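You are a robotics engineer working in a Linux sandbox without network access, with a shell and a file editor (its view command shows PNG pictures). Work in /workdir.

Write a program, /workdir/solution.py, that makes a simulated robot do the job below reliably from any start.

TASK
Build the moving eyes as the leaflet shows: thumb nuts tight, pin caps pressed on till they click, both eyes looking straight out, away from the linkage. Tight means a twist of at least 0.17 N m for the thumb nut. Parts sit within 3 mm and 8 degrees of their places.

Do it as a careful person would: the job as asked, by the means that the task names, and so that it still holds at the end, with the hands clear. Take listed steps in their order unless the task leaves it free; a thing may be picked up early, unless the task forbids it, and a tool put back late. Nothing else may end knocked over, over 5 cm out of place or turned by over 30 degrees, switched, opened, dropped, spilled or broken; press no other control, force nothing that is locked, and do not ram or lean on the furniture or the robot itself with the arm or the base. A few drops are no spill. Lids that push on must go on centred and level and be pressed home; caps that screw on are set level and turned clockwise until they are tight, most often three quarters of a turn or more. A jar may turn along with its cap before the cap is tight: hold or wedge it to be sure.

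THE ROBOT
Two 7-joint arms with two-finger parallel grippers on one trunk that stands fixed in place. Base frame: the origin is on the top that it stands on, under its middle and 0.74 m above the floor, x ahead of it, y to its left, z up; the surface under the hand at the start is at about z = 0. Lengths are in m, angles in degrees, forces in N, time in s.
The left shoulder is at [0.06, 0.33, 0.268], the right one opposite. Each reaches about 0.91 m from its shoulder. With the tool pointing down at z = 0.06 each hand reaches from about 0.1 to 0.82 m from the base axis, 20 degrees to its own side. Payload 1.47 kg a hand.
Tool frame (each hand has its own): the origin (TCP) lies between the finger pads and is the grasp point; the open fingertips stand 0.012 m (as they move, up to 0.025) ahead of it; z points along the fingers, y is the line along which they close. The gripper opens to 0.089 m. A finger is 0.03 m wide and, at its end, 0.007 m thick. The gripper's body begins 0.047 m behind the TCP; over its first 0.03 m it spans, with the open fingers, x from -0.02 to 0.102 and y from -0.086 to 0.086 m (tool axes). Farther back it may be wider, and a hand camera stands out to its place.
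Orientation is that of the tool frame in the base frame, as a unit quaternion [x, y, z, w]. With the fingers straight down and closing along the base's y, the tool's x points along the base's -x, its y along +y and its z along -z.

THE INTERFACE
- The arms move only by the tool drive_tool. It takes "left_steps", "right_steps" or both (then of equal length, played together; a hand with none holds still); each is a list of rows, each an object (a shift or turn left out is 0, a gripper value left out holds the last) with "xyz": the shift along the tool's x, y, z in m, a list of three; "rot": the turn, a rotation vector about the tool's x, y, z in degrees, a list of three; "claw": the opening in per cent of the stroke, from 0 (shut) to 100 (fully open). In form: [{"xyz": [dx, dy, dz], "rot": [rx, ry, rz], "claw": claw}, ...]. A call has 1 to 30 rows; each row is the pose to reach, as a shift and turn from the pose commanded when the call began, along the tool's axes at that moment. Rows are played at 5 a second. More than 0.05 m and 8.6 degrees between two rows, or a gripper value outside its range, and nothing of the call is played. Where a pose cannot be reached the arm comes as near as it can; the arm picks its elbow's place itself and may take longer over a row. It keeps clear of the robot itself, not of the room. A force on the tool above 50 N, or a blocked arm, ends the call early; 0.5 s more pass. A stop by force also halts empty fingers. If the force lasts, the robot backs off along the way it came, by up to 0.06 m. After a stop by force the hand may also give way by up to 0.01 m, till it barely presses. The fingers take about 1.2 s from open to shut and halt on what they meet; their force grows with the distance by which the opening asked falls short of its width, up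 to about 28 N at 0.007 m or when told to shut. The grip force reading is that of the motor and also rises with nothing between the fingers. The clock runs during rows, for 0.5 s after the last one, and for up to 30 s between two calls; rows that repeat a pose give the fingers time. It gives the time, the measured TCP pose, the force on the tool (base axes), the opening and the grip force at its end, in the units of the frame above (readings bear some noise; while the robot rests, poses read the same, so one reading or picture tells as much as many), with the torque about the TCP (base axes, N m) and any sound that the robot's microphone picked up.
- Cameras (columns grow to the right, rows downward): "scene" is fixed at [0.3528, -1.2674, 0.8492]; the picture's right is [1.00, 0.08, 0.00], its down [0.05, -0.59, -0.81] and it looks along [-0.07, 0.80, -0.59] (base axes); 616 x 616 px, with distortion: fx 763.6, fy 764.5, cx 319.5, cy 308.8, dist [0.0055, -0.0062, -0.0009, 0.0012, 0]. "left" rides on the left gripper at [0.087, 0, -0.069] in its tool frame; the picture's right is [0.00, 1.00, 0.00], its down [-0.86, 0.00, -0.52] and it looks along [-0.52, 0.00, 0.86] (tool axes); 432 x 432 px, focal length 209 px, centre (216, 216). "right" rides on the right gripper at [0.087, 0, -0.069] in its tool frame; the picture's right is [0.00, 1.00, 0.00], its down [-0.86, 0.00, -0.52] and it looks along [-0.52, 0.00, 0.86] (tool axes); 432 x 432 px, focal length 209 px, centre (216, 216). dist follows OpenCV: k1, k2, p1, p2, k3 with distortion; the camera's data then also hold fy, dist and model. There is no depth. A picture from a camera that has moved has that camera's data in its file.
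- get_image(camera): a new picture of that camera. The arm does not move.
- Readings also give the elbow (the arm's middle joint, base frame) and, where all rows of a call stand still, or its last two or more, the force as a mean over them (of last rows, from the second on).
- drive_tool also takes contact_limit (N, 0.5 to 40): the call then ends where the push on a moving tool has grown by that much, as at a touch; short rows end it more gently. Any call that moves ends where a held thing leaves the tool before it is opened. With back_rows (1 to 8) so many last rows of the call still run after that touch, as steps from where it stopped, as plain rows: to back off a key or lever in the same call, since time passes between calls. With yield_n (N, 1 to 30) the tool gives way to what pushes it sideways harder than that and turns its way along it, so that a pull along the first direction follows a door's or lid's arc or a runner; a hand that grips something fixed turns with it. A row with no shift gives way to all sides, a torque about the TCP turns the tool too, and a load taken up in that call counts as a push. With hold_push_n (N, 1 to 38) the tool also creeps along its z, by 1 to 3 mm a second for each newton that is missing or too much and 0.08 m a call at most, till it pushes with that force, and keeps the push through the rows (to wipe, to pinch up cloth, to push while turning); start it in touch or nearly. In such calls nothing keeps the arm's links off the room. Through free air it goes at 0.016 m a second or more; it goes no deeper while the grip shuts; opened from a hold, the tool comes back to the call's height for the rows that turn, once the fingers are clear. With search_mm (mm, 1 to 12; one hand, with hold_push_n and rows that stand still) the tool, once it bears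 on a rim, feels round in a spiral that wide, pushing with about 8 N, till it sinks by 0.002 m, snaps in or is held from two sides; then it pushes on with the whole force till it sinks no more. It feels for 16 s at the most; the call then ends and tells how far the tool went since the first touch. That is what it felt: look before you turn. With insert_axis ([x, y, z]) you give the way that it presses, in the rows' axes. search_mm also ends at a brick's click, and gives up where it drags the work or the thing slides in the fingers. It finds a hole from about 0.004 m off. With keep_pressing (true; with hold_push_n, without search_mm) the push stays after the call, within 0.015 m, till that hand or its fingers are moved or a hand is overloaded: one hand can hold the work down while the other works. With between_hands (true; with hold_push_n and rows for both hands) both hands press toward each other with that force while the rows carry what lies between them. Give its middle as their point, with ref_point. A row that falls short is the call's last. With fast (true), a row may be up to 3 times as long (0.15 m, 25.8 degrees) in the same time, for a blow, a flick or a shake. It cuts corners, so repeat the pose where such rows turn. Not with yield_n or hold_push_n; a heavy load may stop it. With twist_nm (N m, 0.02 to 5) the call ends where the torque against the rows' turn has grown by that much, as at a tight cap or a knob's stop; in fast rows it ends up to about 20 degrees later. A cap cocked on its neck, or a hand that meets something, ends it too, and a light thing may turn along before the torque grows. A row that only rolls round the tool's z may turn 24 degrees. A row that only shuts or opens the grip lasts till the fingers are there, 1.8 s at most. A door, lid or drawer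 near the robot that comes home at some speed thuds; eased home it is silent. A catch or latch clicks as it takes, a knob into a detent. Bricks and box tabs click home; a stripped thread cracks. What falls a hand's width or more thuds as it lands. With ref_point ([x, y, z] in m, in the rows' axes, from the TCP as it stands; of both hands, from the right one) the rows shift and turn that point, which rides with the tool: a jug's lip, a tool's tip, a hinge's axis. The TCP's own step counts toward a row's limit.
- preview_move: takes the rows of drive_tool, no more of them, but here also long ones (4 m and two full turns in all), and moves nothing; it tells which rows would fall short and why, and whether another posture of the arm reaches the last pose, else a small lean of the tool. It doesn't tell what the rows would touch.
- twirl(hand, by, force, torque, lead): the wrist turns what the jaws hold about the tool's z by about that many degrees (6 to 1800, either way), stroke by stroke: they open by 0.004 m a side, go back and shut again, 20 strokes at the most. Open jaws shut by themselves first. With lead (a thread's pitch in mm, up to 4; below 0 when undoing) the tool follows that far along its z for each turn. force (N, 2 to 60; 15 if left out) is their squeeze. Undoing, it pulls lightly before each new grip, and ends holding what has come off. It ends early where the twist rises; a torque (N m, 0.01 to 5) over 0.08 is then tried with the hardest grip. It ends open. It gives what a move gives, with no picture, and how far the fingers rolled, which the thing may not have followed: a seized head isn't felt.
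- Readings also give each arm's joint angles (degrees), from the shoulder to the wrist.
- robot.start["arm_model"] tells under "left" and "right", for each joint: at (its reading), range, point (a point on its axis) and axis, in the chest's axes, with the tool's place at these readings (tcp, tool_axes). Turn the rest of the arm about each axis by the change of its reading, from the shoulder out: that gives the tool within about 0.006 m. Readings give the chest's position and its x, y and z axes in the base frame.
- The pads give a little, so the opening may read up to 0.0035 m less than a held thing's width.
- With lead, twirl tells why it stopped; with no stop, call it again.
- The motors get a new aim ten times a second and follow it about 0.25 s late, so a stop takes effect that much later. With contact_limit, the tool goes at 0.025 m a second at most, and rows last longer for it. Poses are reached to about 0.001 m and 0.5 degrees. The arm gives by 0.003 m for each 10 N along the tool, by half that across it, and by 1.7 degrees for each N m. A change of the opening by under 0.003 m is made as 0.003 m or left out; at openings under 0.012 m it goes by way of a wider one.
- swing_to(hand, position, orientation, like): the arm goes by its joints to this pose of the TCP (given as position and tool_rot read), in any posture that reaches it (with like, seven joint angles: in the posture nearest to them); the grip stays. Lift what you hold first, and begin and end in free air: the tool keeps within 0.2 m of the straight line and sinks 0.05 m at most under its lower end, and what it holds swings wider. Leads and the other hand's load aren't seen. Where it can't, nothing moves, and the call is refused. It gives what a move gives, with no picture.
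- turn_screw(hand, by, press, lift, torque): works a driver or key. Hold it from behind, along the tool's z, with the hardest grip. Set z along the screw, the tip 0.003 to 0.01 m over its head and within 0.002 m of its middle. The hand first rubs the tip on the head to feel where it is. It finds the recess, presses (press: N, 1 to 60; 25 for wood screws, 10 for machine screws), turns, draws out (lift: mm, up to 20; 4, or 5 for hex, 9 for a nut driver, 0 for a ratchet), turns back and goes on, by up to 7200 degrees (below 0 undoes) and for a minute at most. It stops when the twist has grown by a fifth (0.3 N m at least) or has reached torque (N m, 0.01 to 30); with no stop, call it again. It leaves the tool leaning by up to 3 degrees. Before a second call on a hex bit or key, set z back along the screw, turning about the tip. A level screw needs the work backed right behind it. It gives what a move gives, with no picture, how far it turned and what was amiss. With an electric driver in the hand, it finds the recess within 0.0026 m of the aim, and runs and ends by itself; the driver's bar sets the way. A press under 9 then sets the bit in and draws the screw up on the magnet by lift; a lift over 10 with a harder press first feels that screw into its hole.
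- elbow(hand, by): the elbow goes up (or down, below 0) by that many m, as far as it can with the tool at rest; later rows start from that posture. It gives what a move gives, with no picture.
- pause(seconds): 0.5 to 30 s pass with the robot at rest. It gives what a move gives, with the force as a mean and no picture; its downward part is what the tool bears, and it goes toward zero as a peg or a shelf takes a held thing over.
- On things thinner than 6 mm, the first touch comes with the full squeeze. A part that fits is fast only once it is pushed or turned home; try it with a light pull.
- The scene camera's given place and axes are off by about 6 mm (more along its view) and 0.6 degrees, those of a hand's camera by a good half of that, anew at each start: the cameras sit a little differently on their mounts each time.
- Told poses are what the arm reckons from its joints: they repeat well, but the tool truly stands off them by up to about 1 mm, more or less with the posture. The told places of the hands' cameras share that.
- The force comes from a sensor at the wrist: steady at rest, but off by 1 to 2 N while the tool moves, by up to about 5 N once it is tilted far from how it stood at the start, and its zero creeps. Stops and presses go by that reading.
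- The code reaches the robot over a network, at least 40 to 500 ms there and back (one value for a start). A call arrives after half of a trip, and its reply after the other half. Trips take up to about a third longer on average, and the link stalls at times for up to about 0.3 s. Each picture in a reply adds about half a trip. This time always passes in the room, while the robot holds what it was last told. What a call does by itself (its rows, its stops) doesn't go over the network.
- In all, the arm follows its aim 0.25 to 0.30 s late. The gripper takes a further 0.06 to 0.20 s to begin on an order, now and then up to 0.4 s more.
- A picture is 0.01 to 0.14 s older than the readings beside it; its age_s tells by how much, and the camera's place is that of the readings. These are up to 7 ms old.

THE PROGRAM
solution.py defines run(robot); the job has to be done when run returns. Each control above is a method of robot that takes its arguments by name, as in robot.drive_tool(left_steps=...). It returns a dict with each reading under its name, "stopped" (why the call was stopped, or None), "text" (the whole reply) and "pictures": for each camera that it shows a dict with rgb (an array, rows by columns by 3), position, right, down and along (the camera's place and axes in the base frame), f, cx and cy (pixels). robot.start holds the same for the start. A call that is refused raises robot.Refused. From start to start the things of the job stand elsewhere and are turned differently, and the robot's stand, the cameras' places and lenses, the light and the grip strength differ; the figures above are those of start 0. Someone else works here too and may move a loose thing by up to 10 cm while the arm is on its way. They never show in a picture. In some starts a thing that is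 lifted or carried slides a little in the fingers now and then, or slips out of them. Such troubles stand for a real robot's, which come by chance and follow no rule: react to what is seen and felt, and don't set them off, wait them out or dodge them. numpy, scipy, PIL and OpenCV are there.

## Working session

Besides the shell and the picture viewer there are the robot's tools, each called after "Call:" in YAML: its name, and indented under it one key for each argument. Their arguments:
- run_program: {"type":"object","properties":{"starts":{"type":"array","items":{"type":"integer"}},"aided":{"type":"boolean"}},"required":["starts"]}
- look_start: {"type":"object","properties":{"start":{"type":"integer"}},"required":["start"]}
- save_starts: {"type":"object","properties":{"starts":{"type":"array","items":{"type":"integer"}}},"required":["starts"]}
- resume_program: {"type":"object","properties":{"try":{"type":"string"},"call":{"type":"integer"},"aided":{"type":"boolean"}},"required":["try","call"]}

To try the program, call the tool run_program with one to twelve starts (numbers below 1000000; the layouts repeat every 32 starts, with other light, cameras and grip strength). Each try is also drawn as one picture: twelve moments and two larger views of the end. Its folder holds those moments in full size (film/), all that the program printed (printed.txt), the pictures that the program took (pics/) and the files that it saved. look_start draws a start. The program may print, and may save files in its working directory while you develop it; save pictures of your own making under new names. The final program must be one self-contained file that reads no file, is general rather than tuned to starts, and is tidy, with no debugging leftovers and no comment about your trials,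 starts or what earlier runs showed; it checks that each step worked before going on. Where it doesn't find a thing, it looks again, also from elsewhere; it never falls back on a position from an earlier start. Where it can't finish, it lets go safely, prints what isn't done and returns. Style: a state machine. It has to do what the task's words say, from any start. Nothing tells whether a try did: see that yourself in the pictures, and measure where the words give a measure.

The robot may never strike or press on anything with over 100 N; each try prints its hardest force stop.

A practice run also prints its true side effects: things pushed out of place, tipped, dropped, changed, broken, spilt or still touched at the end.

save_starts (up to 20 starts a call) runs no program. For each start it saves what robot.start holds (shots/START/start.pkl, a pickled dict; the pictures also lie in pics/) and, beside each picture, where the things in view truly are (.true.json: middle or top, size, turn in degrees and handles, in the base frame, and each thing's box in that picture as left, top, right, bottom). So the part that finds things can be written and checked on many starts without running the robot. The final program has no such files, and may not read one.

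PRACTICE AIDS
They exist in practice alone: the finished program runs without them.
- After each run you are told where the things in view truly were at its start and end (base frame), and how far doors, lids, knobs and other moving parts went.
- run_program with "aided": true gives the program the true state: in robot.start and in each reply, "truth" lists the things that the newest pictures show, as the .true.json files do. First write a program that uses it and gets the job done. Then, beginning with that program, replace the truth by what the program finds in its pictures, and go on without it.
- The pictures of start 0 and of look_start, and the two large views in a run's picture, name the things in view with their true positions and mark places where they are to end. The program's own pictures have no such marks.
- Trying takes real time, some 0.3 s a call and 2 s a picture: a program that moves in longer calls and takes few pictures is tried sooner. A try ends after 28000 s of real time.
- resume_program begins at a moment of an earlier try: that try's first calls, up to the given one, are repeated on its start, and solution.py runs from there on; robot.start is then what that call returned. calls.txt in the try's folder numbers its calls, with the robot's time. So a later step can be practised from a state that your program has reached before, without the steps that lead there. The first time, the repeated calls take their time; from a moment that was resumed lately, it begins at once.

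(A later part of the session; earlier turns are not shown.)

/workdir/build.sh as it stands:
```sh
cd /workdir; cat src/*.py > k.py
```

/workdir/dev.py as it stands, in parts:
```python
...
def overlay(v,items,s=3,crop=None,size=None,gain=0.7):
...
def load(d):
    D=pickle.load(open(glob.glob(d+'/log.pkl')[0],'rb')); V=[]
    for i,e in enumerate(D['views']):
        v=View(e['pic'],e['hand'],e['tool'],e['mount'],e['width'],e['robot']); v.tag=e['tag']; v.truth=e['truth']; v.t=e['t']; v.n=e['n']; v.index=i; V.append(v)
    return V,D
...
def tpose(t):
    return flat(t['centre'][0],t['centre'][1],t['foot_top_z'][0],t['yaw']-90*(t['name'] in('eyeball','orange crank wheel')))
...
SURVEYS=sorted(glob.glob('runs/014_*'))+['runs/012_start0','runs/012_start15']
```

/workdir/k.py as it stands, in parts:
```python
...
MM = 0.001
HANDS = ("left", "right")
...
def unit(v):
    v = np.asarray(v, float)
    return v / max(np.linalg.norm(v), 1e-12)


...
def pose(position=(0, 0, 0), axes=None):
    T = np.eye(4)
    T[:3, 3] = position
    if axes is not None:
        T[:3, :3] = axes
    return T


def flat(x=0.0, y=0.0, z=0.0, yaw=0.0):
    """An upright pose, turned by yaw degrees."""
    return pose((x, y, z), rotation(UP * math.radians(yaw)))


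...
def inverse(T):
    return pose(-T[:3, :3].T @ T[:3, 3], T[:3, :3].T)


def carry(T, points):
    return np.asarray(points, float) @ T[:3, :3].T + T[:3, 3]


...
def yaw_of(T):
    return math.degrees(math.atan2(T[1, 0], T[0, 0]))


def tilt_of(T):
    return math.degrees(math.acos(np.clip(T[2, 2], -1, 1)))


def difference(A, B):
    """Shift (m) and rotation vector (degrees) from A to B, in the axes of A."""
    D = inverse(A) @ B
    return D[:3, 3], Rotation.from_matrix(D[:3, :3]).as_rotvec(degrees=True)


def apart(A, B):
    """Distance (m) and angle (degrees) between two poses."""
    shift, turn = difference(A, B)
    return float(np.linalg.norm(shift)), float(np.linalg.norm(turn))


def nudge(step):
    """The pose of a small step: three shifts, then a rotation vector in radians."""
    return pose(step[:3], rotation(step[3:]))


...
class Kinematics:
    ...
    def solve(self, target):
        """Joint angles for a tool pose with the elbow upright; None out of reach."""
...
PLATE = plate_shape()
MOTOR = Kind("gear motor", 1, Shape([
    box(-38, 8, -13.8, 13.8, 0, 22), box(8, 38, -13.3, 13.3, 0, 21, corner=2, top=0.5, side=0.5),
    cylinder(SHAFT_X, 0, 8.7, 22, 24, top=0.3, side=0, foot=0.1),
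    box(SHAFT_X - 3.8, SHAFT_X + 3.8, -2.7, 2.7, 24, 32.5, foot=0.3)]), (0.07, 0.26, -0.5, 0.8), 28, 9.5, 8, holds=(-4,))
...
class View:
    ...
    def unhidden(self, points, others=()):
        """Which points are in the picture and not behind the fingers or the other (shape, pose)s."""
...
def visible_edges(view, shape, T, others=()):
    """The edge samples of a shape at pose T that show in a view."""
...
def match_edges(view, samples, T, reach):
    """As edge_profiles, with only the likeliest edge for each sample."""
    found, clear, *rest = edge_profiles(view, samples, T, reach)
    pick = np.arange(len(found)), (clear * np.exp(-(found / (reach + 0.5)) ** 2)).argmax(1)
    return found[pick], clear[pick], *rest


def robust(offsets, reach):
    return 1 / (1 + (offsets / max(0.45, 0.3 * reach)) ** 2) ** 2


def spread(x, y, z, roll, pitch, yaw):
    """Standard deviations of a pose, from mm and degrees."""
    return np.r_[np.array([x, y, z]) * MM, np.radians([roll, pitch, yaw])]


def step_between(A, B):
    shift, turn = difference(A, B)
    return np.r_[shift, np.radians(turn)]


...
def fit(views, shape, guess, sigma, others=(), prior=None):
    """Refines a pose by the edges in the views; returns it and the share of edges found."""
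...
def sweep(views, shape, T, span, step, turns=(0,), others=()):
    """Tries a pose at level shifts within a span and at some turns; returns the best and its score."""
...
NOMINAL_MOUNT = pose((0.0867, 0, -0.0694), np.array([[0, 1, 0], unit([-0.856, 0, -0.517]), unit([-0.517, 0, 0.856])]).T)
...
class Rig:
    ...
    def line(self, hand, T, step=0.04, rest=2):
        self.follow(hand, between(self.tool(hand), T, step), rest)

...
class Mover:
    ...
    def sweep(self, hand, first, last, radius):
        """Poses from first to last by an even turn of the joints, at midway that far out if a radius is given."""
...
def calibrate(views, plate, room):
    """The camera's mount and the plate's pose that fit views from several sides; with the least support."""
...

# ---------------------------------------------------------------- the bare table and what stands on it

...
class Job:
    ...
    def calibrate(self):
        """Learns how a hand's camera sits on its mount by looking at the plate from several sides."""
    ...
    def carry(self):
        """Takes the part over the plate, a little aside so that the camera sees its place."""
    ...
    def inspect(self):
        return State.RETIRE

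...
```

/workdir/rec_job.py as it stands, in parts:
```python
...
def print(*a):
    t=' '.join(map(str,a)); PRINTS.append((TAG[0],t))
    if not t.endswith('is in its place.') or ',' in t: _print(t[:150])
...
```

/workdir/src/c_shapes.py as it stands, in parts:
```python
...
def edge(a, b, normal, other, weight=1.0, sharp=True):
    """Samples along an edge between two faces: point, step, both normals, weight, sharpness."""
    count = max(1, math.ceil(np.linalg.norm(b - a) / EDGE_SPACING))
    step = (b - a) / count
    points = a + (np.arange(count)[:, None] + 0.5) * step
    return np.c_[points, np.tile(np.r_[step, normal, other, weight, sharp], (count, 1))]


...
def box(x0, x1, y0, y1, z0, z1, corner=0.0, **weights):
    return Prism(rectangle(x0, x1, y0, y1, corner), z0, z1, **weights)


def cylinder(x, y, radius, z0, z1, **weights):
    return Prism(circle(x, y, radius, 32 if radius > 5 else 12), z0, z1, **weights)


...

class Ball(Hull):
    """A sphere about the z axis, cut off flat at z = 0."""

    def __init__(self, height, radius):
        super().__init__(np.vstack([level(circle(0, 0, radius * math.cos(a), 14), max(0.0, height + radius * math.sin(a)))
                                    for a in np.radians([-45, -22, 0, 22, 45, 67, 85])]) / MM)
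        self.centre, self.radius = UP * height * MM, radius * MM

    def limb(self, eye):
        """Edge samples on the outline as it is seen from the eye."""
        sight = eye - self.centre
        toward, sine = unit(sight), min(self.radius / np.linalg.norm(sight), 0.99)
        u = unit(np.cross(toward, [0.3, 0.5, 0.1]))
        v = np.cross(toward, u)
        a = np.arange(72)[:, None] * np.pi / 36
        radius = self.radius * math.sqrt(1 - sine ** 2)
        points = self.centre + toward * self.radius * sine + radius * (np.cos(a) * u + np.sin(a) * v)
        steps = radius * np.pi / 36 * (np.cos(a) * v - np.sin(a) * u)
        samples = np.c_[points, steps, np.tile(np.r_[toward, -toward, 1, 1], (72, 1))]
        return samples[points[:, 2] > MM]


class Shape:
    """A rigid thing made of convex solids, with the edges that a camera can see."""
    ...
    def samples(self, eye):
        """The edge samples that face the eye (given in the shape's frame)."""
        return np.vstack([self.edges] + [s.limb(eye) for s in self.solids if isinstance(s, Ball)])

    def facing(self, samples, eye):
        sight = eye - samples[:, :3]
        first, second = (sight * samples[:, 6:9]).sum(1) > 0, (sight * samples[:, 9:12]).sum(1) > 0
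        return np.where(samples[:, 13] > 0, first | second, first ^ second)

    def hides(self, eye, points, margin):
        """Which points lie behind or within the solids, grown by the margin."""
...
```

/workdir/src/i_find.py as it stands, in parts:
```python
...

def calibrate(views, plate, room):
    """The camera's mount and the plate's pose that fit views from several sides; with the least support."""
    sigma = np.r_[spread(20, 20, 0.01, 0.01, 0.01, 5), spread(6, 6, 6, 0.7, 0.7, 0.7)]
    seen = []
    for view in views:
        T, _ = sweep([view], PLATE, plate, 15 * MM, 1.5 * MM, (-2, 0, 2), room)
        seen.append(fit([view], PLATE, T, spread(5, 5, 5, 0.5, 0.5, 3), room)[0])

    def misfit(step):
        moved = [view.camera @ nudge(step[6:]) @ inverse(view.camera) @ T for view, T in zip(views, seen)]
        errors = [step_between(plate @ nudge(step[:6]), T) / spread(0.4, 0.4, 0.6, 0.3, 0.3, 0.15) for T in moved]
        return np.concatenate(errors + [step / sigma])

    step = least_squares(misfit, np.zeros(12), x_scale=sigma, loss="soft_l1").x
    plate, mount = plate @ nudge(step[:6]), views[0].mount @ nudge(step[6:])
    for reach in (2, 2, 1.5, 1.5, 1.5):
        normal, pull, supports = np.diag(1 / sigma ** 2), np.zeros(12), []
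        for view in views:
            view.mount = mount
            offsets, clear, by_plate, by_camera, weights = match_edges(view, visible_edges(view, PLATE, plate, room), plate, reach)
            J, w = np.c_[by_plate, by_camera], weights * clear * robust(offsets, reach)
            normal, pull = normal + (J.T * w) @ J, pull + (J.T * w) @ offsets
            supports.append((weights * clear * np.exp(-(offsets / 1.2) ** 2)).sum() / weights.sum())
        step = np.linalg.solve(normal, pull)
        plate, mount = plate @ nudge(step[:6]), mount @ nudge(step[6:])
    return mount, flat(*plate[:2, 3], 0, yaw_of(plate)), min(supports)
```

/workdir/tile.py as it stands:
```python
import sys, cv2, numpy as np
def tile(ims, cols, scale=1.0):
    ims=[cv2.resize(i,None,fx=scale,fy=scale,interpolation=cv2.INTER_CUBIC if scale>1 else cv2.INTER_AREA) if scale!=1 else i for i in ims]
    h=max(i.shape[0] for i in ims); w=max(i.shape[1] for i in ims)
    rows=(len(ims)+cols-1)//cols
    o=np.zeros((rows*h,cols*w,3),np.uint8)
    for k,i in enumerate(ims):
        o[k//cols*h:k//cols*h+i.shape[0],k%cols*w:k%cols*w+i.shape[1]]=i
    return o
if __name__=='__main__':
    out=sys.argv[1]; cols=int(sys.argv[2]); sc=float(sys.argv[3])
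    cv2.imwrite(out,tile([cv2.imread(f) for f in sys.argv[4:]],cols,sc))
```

```bash
cd /workdir && cat > d18.py <<'E'
from dev import *
import sys
V,D=load('runs/'+sys.argv[1]); ids=eval(sys.argv[2])
P=[tpose(t) for v in V for t in v.truth or [] if 'plate' in t['name']][0]; P[2,3]=0
views=[V[i] for i in ids]; plate=D['views'][ids[-1]]['before']['plate']; print('prior',(plate-P)[:3,3]*1e3,yaw_of(plate),yaw_of(P))
for v in views:
    v.mount=NOMINAL_MOUNT
    T,s=sweep([v],PLATE,plate,15*MM,1.5*MM,(-2,0,2)); T2,s2=fit([v],PLATE,T,spread(5,5,5,0.5,0.5,3))
    print(v.index,(T-P)[:3,3]*1e3,round(s,2),(T2-P)[:3,3]*1e3,round(yaw_of(T2),2),round(tilt_of(T2),2),round(s2,2),v.f,v.centre)
m,T,s=calibrate(views,plate,[])
print(difference(NOMINAL_MOUNT,m)[0]*1e3,difference(NOMINAL_MOUNT,m)[1],(T-P)[:3,3]*1e3,yaw_of(T),s)
for v in views:
    v.mount=m; T2,s2=fit([v],PLATE,T,spread(5,5,5,0.5,0.5,3)); print(v.index,(T2-T)[:3,3]*1e3,round(yaw_of(T2),2),round(tilt_of(T2),2),round(s2,2))
cv2.imwrite('tmp/a.png',tile([overlay(v,[(PLATE,T)],crop='auto',size=760) for v in views],2,1))
E
python3 d18.py 020_start7 '[10,11,12,13]'; python3 d18.py 020_start7 '[16,17,18,19]'
```

```text
prior [0.271 0.091 0.   ] -45.006789573655794 -45.0
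10 [-5.729  1.591  0.   ] 0.6 [-5.193  1.446  5.746] -44.84 0.45 0.69 209.0 [215.5 215.5]
11 [3.271 0.091 0.   ] 0.45 [1.41  0.298 0.892] -43.16 0.25 0.37 209.0 [215.5 215.5]
12 [ 4.771 -2.909  0.   ] 0.53 [ 3.157 -1.465  8.429] -44.8 0.26 0.88 209.0 [215.5 215.5]
13 [ 3.271 -5.909  0.   ] 0.44 [ 1.85  -4.922  0.634] -43.72 0.7 0.46 209.0 [215.5 215.5]
[-1.488  1.602  6.255] [0.414 0.271 0.196] [ 0.551 -1.081  0.   ] -44.426689932053065 0.48531247827918234
10 [-2.812  2.461  3.076] -44.8 0.21 0.88
11 [-0.02   1.084  1.91 ] -44.59 0.45 0.75
12 [-0.    -0.271  3.566] -44.82 0.7 0.88
13 [-1.022  0.075  1.514] -44.7 0.23 0.7
prior [-3.119 -1.511  0.   ] -44.84065663343267 -45.0
16 [-4.619  1.489  0.   ] 0.6 [-4.808  1.229  7.82 ] -44.8 0.29 0.86 209.0 [215.5 215.5]
17 [ 2.881 -0.011  0.   ] 0.44 [2.043 0.26  1.326] -43.22 0.28 0.37 209.0 [215.5 215.5]
18 [ 4.381 -3.011  0.   ] 0.55 [ 3.385 -1.825  8.112] -44.78 0.22 0.88 209.0 [215.5 215.5]
19 [ 2.881 -4.511  0.   ] 0.47 [ 3.348 -3.699  0.256] -44.44 0.64 0.43 209.0 [215.5 215.5]
[-2.149  1.937  6.009] [0.568 0.426 0.246] [ 1.052 -1.555  0.   ] -44.62426247388271 0.5100283550846755
16 [-3.973  2.993  3.127] -44.79 0.37 0.84
17 [-0.577  1.765  2.254] -44.61 0.41 0.72
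18 [ 0.289 -0.347  3.508] -44.77 0.85 0.88
19 [-1.415  0.111  1.594] -44.67 0.44 0.71
```

View /workdir/tmp/a.png

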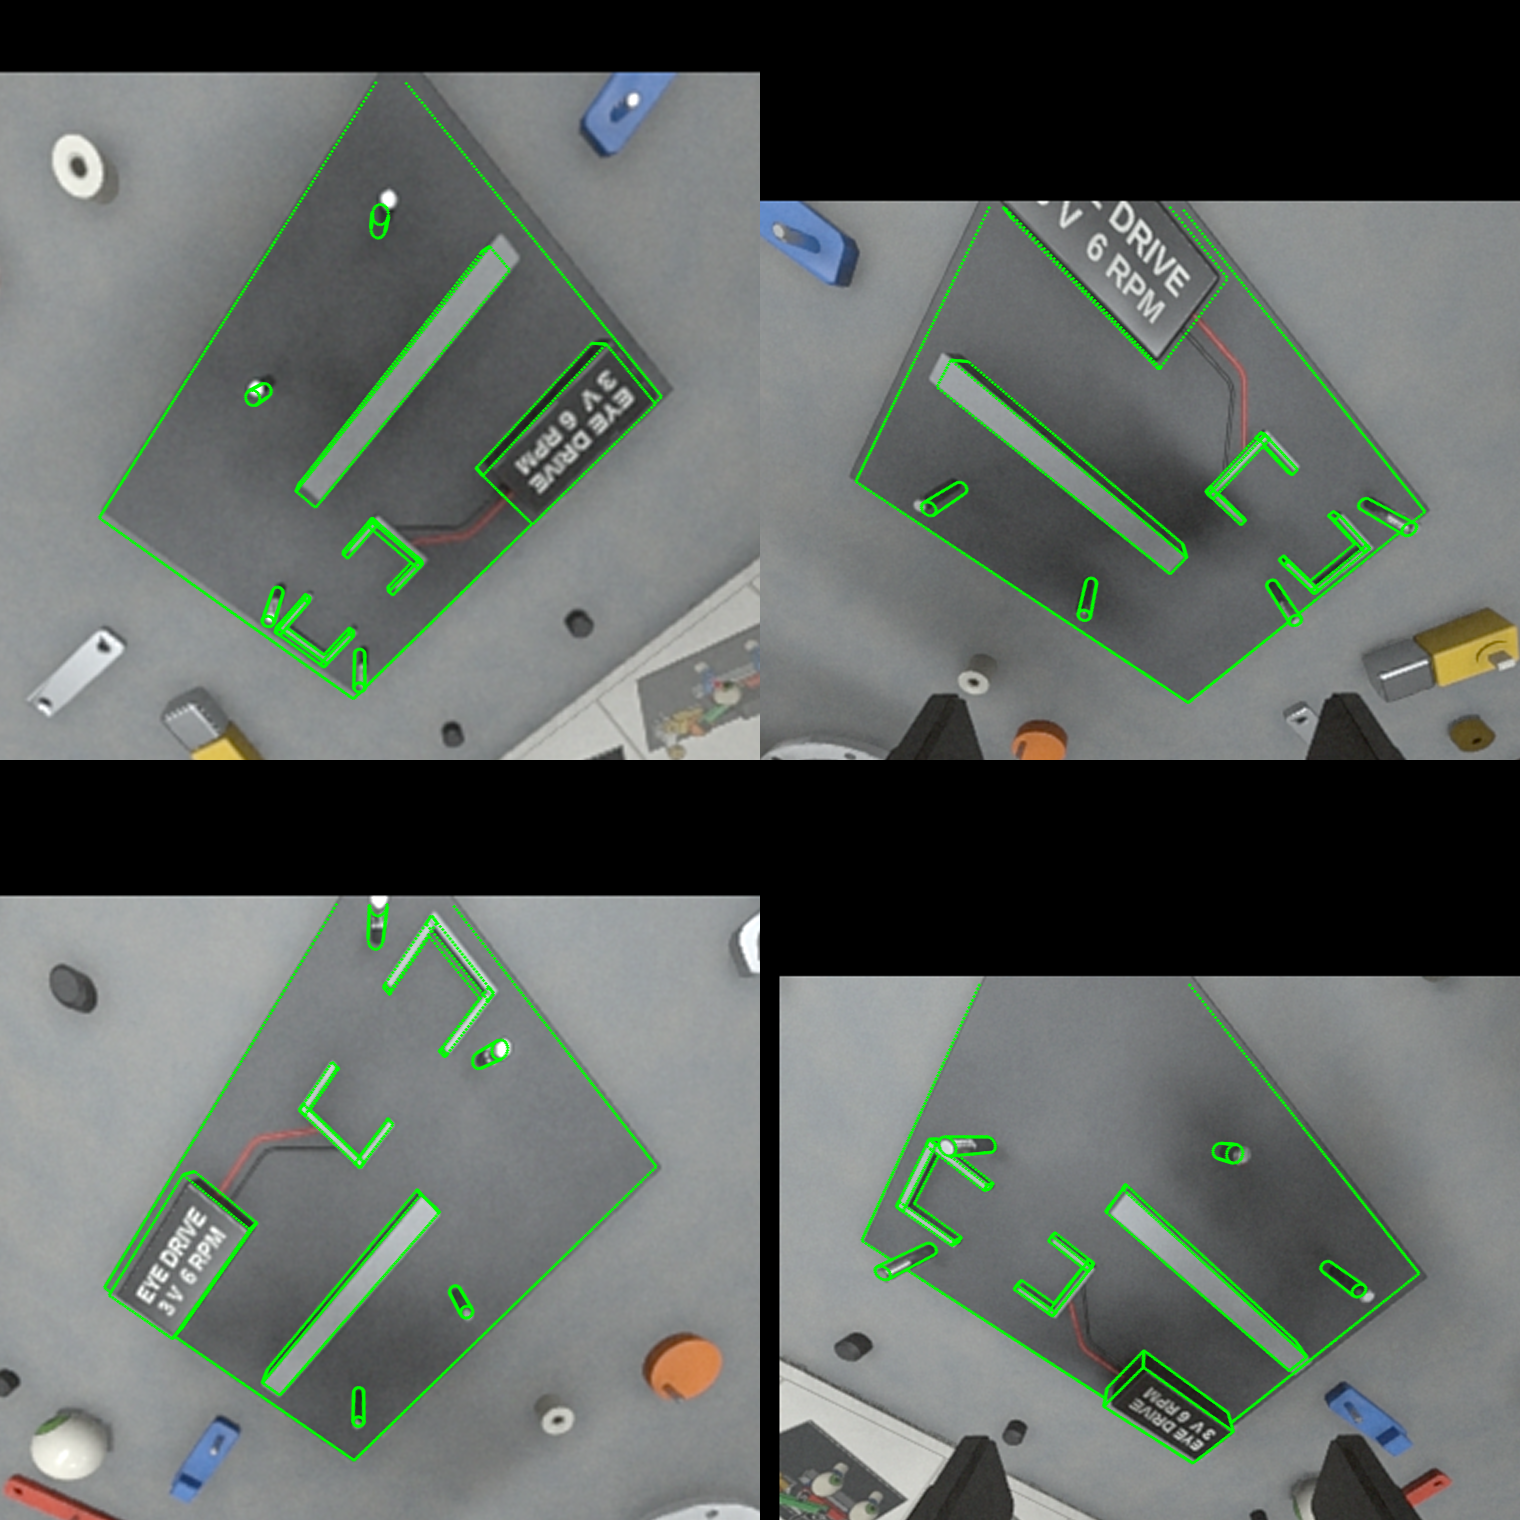

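```bash
cd /workdir && python3 - <<'E'
import re
s=open('src/i_find.py').read()
a=s.index('def calibrate(views'); b=s.index('# ---------------------------------------------------------------- the bare table') if '# ---------------------------------------------------------------- the bare table' in s else len(s)
print(s[a:b][-200:])
new='''def plate_in(view, plate, room):
    """The plate's pose as one view has it, whose camera may sit a centimetre off its told place."""
    back = unit(view.eye - plate[:3, 3])
    guesses = [sweep([view], PLATE, pose(depth * MM * back) @ plate, 12 * MM, 1.5 * MM, (-1, 1), room) for depth in range(-15, 16, 5)]
    T = max(guesses, key=lambda guess: guess[1])[0]
    for _ in range(2):
        T = fit([view], PLATE, T, spread(5, 5, 5, 0.5, 0.5, 3), room)[0]
    return T


def calibrate(views, plate, room):
    """The camera's mount and the plate's pose that fit views from several sides; with the least support."""
    sigma = np.r_[spread(20, 20, 0.01, 0.01, 0.01, 5), spread(6, 6, 9, 0.7, 0.7, 0.7)]
    seen = [plate_in(view, plate, room) for view in views]

    def misfit(step):
        moved = [view.camera @ nudge(step[6:]) @ inverse(view.camera) @ T for view, T in zip(views, seen)]
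        errors = [step_between(plate @ nudge(step[:6]), T) / spread(0.4, 0.4, 0.6, 0.3, 0.3, 0.15) for T in moved]
        return np.concatenate(errors + [step / sigma])

    step = least_squares(misfit, np.zeros(12), x_scale=sigma, loss="soft_l1").x
    plate, mount = plate @ nudge(step[:6]), views[0].mount @ nudge(step[6:])
    for reach in (2, 2, 2, 1.5, 1.5, 1.5, 1.5):
        normal, pull, supports = np.diag(1 / sigma ** 2), np.zeros(12), []
        for view in views:
            view.mount = mount
            offsets, clear, by_plate, by_camera, weights = match_edges(view, visible_edges(view, PLATE, plate, room), plate, reach)
            J, w = np.c_[by_plate, by_camera], weights * clear * robust(offsets, reach)
            normal, pull = normal + (J.T * w) @ J, pull + (J.T * w) @ offsets
            supports.append((weights * clear * np.exp(-(offsets / 1.2) ** 2)).sum() / weights.sum())
        step = np.linalg.solve(normal, pull)
        plate, mount = plate @ nudge(step[:6]), mount @ nudge(step[6:])
    return mount, flat(*plate[:2, 3], 0, yaw_of(plate)), min(supports)
'''
open('src/i_find.py','w').write(s[:a]+new+s[b:])
E
sh build.sh; cat > d19.py <<'E'
from dev import *
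np.set_printoptions(precision=2,suppress=True)
for r in sorted(glob.glob('runs/020_*'))+SURVEYS:
    V,D=load(r)
    P=[tpose(t) for v in V for t in v.truth or [] if 'plate' in t['name']][0]; P[2,3]=0
    for h in HANDS:
        views=[v for v in V if 'calibrate' in v.tag and v.hand==h][:4]
        if len(views)<2: continue
        old=V[-1].mount if V[-1].hand==h else [v for v in V if v.hand==h][-1].mount
        for v in views: v.mount=NOMINAL_MOUNT
        t0=time.time(); m,T,s=calibrate(views,P@flat(0.004,-0.003,0,0.7),[])
        res=[]
        for v in views:
            T2,s2=fit([v],PLATE,T,spread(5,5,5,0.5,0.5,3)); res.append((T2-T)[:3,3]*1e3)
        print(r[5:],h[0],len(views),difference(NOMINAL_MOUNT,m)[0]*1e3,difference(NOMINAL_MOUNT,m)[1],'old',round(apart(old,m)[0]*1e3,1),'P',(T-P)[:2,3]*1e3,f's{s:.2f} res',np.abs(res).max(0),f'{time.time()-t0:.0f}s')
E
python3 d19.py 2>&1 | awk 'NR<=8 || NR%3==0'
```

```text
ghts.sum())
        step = np.linalg.solve(normal, pull)
        plate, mount = plate @ nudge(step[:6]), mount @ nudge(step[6:])
    return mount, flat(*plate[:2, 3], 0, yaw_of(plate)), min(supports)

020_start18 l 4 [-0.57  3.72 -4.57] [-0.07 -0.51 -0.31] old 0.2 P [-0.12 -0.32] s0.86 res [0.11 0.06 0.35] 1s
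020_start18 r 4 [-1.9  -1.05 -6.39] [-0.5  -0.03 -0.54] old 0.2 P [-1.09 -0.22] s0.83 res [0.2  0.15 0.21] 1s
020_start21 l 4 [ 5.52  0.82 -3.07] [-0.52 -0.1   0.1 ] old 0.0 P [0.14 0.2 ] s0.80 res [0.2  0.07 0.24] 1s
020_start21 r 4 [-0.3  -0.5   0.18] [-0.19 -0.28  0.32] old 0.1 P [0.13 0.06] s0.81 res [0.13 0.08 0.05] 1s
020_start3 l 4 [-1.38  0.65 -6.49] [ 0.07  0.74 -0.63] old 0.4 P [ 0.18 -0.2 ] s0.79 res [0.1  0.07 0.07] 1s
020_start3 r 4 [ 1.2   2.63 -8.57] [-0.16 -0.75  0.75] old 2.7 P [-1.02 -0.36] s0.84 res [0.25 0.04 0.28] 1s
020_start7 l 4 [ 0.42 -1.74 -6.43] [-0.09 -0.4   1.02] old 0.8 P [0.29 0.09] s0.79 res [0.56 0.33 0.29] 1s
020_start7 r 4 [-1.89 -0.66  8.98] [ 0.    0.37 -0.57] old 4.0 P [-0.47 -0.14] s0.84 res [0.3  0.11 0.43] 1s
```

```bash
cd /workdir && python3 ev.py 020_start21 '^1:' full | cut -c1-170 | head -12; cat fake.py; python3 - <<'E'
import pickle
D=pickle.load(open('runs/020_start21/log.pkl','rb'))
n=0
for c in D['calls']:
    if c[4].startswith('1:approach') and c[1]=='preview_move':
        print(c[0],list(c[2])[0],len(list(c[2].values())[0]),c[3]['text'][:330].replace('\n',' | ')); n+=1
        if n>4: break
E
```

```text
1:choose n92-92 v27-27 real0 cpu0 dt0 l turn0 lean0 hold0 st180 sc0.61 [ 0.176 -0.25 ]  
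1:approach n92-103 v27-27 real11 cpu0 dt11 NoWay('the left hand has no way to [ 0.176 -0.25   0.102]')
    94 drive r {'right_steps': 21} [ 0.3488 -0.3289  0.5205] F [0.1, 0.0, -0.1] w 0.0365  
    96 drive r {'right_steps': 3} [ 0.3502 -0.3308  0.5192] F [0.1, 0.1, 0.0] w 0.0365  
    98 drive r {'right_steps': 3} [ 0.3501 -0.3294  0.5203] F [0.1, 0.1, -0.1] w 0.0365  
    100 drive r {'right_steps': 3} [ 0.3494 -0.3303  0.5201] F [0.2, 0.0, -0.2] w 0.0365  
    102 drive r {'right_steps': 3} [ 0.3507 -0.3298  0.5201] F [0.1, -0.2, -0.1] w 0.0365  
1:recover n103-105 v27-28 real2 cpu0 dt1 
    104 drive l {'left_steps': 3} [0.3091 0.1843 0.5209] F [0.0, -0.1, -0.2] w 0.0887  
1:choose n105-105 v28-28 real0 cpu0 dt0 l turn0 lean0 hold0 st180 sc0.61 [ 0.176 -0.25 ]  
1:approach n105-115 v28-28 real8 cpu0 dt8 NoWay('the left hand has no way to [ 0.176 -0.25   0.102]')
    106 drive r {'right_steps': 3} [ 0.3496 -0.3303  0.5201] F [0.2, -0.1, 0.1] w 0.0365  
from dev import *
class Fake:
    class Refused(Exception): pass
    def __init__(s,start): s.start=start
    def preview_move(s,**k): return {'text':'ok'}
def rig_at(D,n=None):
    r=Rig(Fake(D['start']))
    for c in D['calls']:
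        if n is not None and c[0]>n: break
        if 'left_position' in c[3]: r.state=c[3]
    return r
93 right_steps 19 every row is in reach
95 left_steps 17 left hand would fall short: row 17 (row 17: the arm would meet the other arm; short by 0.039 m and 1.0 degrees; no clear posture reaches the last pose from here; it does with the tool turned by [-15.0, 4.0, 0.0] degrees about the base axes)
97 left_steps 17 left hand would fall short: row 16, 17 (row 16: the arm would meet the other arm; short by 0.032 m and 0.0 degrees; no clear posture reaches the last pose from here; it does with the tool turned by [-15.0, 4.0, 0.0] degrees about the base axes)
99 left_steps 19 left hand would fall short: row 17, 18, 19 (row 17: the arm would meet the other arm; short by 0.013 m and 0.0 degrees; no clear posture reaches the last pose from here; it does with the tool turned by [-15.0, 4.0, 0.0] degrees about the base axes)
101 left_steps 18 left hand would fall short: row 17, 18 (row 17: the arm would meet the other arm; short by 0.028 m and 0.0 degrees; no clear posture reaches the last pose from here; it does with the tool turned by [-15.0, 4.0, 0.0] degrees about the base axes)
```

```bash
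cd /workdir && cat > d20.py <<'E'
from dev import *
ims=[]
for r,pat in (('020_start18','0:grasp'),('020_start7','0:grasp'),('020_start21','0:grasp'),('020_start3','0:aim'),('020_start21','1:recover'),('020_start7','1:aim'),('020_start18','8:carry'),('020_start18','1:carry')):
    V,D=load('runs/'+r); v=[v for v in V if v.tag==pat][0]
    t=[t for t in v.truth if t['name']=='gear motor']
    if not t: continue
    T=tpose(t[0]); T,s=fit([v],MOTOR.shape,T,spread(1,1,0.3,0.3,0.3,1))
    ims.append(overlay(v,[(MOTOR.shape,T)],crop='auto',size=500))
print(t)
cv2.imwrite('tmp/a.png',tile(ims,4,1))
E
python3 d20.py
```

```text
[{'name': 'gear motor', 'centre': [0.421, -0.16, 0.026], 'size': [0.076, 0.028, 0.033], 'yaw': -45.0, 'tilt': 0, 'foot_top_z': [0.009, 0.042]}]
```

View /workdir/tmp/a.png

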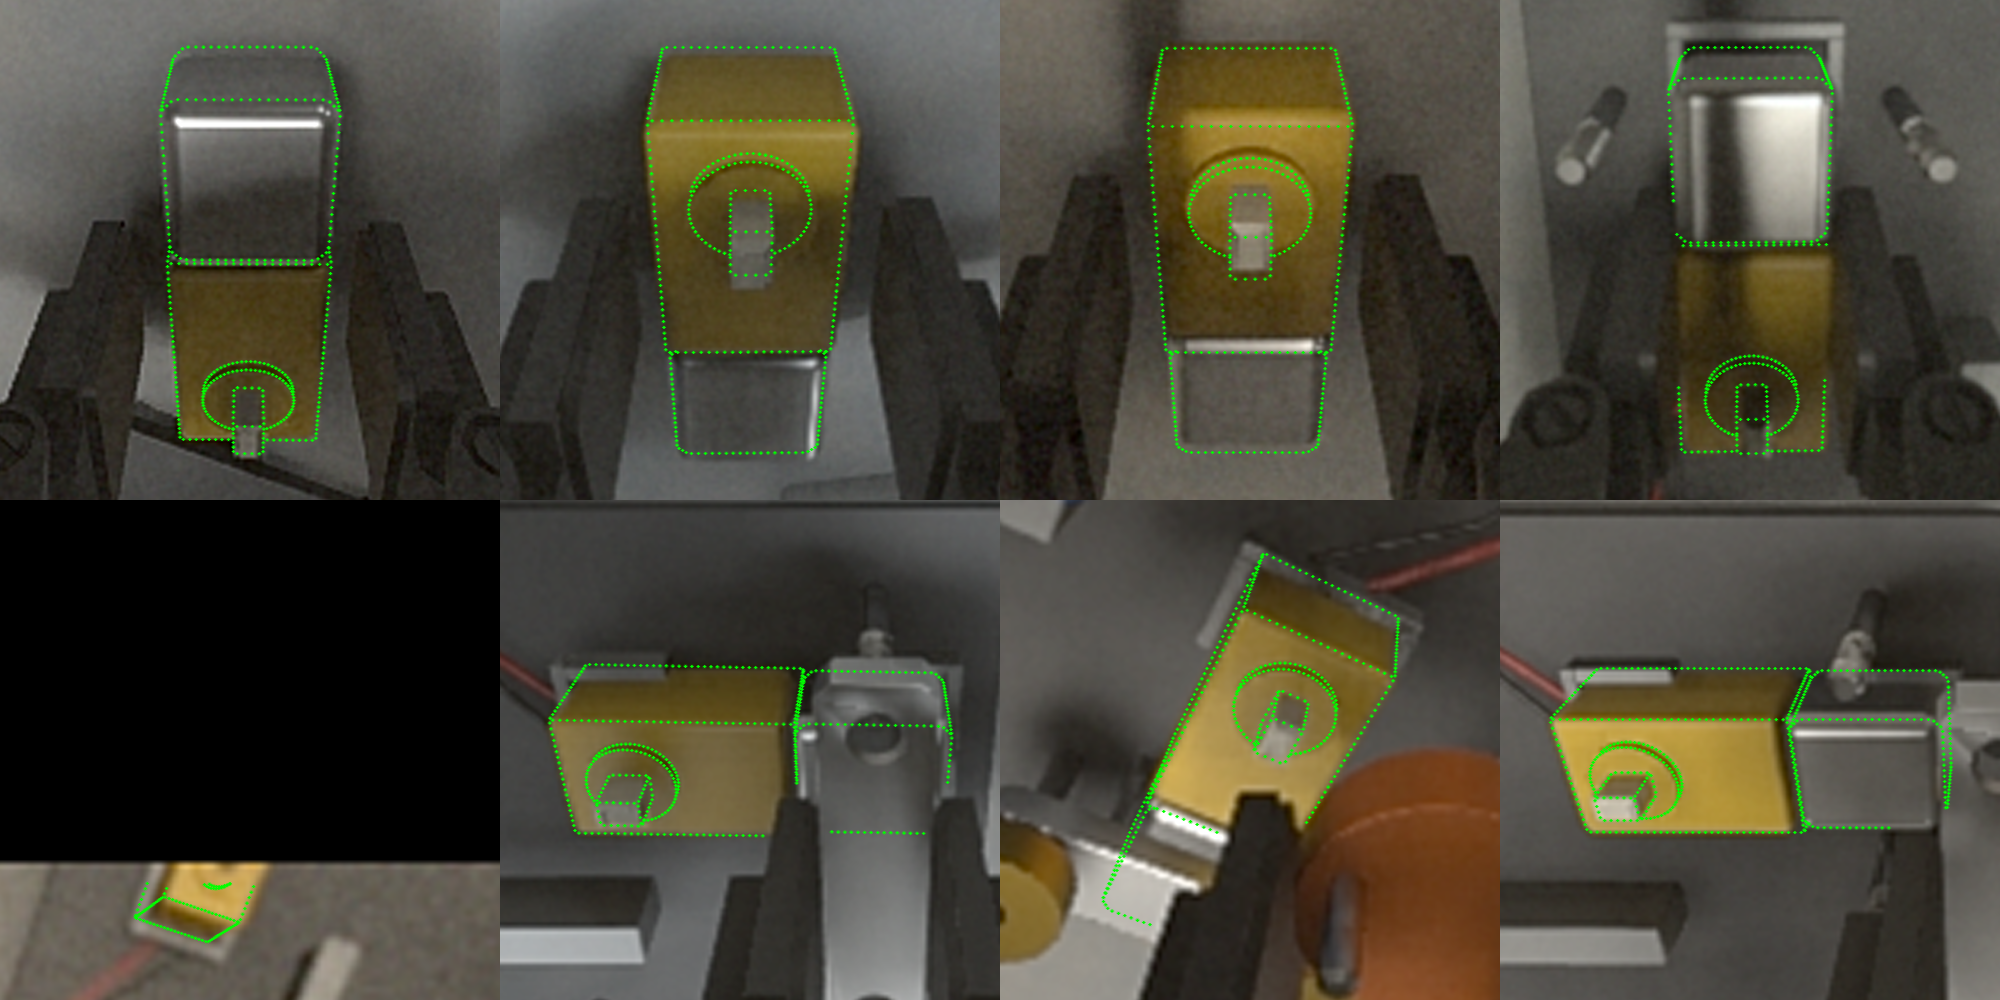

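```bash
cd /workdir && python3 - <<'E'
s=open('src/c_shapes.py').read()
new='''class RoundedBox(Hull):
    """A box with rounded edges, which show only where they form its outline."""

    def __init__(self, low, high, radius):
        middle, half = np.add(low, high) / 2, np.subtract(high, low) / 2 - radius
        lines = []
        for (u, v, along), angle in itertools.product((np.roll(np.eye(3), k, 0) for k in range(3)), range(15, 360, 30)):
            before, out, after = (math.cos(a) * u + math.sin(a) * v for a in np.radians([angle - 15, angle, angle + 15]))
            centre = middle + np.sign(out) * half + 1.02 * radius * out
            lines.append((centre - along * half, centre + along * half, before, after))
        super().__init__([end for line in lines for end in line[:2]])
        self.edges = np.vstack([edge(a * MM, b * MM, before, after, sharp=False) for a, b, before, after in lines])


class Ball(Hull):'''
s=s.replace('class Ball(Hull):',new)
open('src/c_shapes.py','w').write(s)
E
sh build.sh; cat > d21.py <<'E'
from dev import *
def build(r1=2.5,r2=2.5,x0=-38,x1=8,x2=8,x3=38,w1=14,w2=14,h1=22,h2=22,br=8.7,bh=24,sl=3.8,sw=2.7,sh=32.5):
    return Shape([RoundedBox((x0,-w1,0),(x1,w1,h1),r1),RoundedBox((x2,-w2,0),(x3,w2,h2),r2),
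      cylinder(-24,0,br,21,bh,top=0.5,side=0,foot=0),box(-24-sl,-24+sl,-sw,sw,bh,sh,top=2,side=1.5,foot=1)])
data=[]
for r in sorted(glob.glob('runs/020_*')+glob.glob('runs/01[5-9]_*')):
    try: V,D=load(r)
    except Exception as e: continue
    for v in V:
        if v.tag in('0:approach','0:grasp','0:carry','0:aim','0:verify') and v.truth:
            t=[t for t in v.truth if t['name']=='gear motor']
            if t and t[0]['tilt']==0 and not('start7' in r and v.hand=='right'):
                P=[tpose(t) for t in v.truth if 'plate' in t['name']]
                data.append([v,tpose(t[0]),tpose(t[0]),[(PLATE,P[0])] if P and v.tag=='0:verify' else [],r])
print(len(data))
def errs(shape):
    E=[]
    for v,T,T0,o,r in data:
        U,s=fit([v],shape,T0,spread(1.5,1.5,0.3,0.3,0.3,2),o); d=difference(T0,U); E.append([*(d[0]*1e3),d[1][2],s])
    E=np.array(E); print('mean',E.mean(0),'sd',E.std(0)); return E
errs(MOTOR.shape); errs(build())
import inspect
P={k:p.default for k,p in inspect.signature(build).parameters.items()}; P0=dict(P); free=list(P); nf=len(free)
sig=spread(0.7,0.7,0.4,0.3,0.3,0.7)
for reach in (3,3,2,2,1.5,1.5,1.5,1.5):
    sh=build(**P); shs=[build(**{**P,k:P[k]+1e-4}) for k in free]; n=nf+6*len(data); A=np.zeros((n,n)); b=np.zeros(n)
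    for gi,(v,T,T0,o,r) in enumerate(data):
        eye=carry(inverse(T),v.eye); S=sh.samples(eye); idx=np.flatnonzero(sh.facing(S,eye)); idx=idx[v.unhidden(carry(T,S[idx,:3]),o)]; idx=idx[~sh.hides(eye,S[idx,:3],-0.12e-3)]
        sl=np.r_[np.arange(nf),nf+6*gi+np.arange(6)]
        if len(idx):
            rr,c,Js,Jc,w=match_edges(v,S[idx],T,reach); J=np.zeros((len(rr),nf+6)); J[:,nf:]=Js
            for j,s2 in enumerate(shs):
                S2=s2.samples(eye)
                if len(S2)==len(S): J[:,j]=((S2[idx,:3]-S[idx,:3])*Js[:,:3]).sum(1)/1e-4
            ww=w*c*robust(rr,reach); A[np.ix_(sl,sl)]+=(J.T*ww)@J; b[sl]+=(J.T*ww)@rr
        s6=sl[nf:]; A[s6,s6]+=1/sig**2; b[s6]-=step_between(T0,T)/sig**2
    A[:nf,:nf]+=np.eye(nf)/0.3**2; b[:nf]-=np.array([P[k]-P0[k] for k in free])/0.3**2
    d=np.linalg.solve(A,b)
    for j,k in enumerate(free): P[k]+=d[j]
    for gi,g in enumerate(data): g[1]=g[1]@nudge(d[nf+6*gi:nf+6*gi+6])
print({k:round(float(x),2) for k,x in P.items()}); errs(build(**P))
cv2.imwrite('tmp/a.png',tile([overlay(g[0],[(build(**P),g[1])],crop='auto',size=450) for g in data[1::max(1,len(data)//8)][:8]],4,1))
E
python3 d21.py
```

```text
18
mean [ 0.09   0.178 -0.028 -0.128  0.708] sd [0.748 0.189 0.035 0.428 0.079]
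mean [-0.433  0.144  0.001 -0.072  0.76 ] sd [0.371 0.278 0.064 0.401 0.066]
{'r1': 2.37, 'r2': 2.68, 'x0': -38.18, 'x1': 7.95, 'x2': 8.07, 'x3': 37.71, 'w1': 14.03, 'w2': 13.85, 'h1': 22.32, 'h2': 21.93, 'br': 8.93, 'bh': 24.26, 'sl': 4.13, 'sw': 2.64, 'sh': 32.43}
mean [-0.201  0.152  0.022 -0.077  0.804] sd [0.33  0.278 0.065 0.383 0.074]
```

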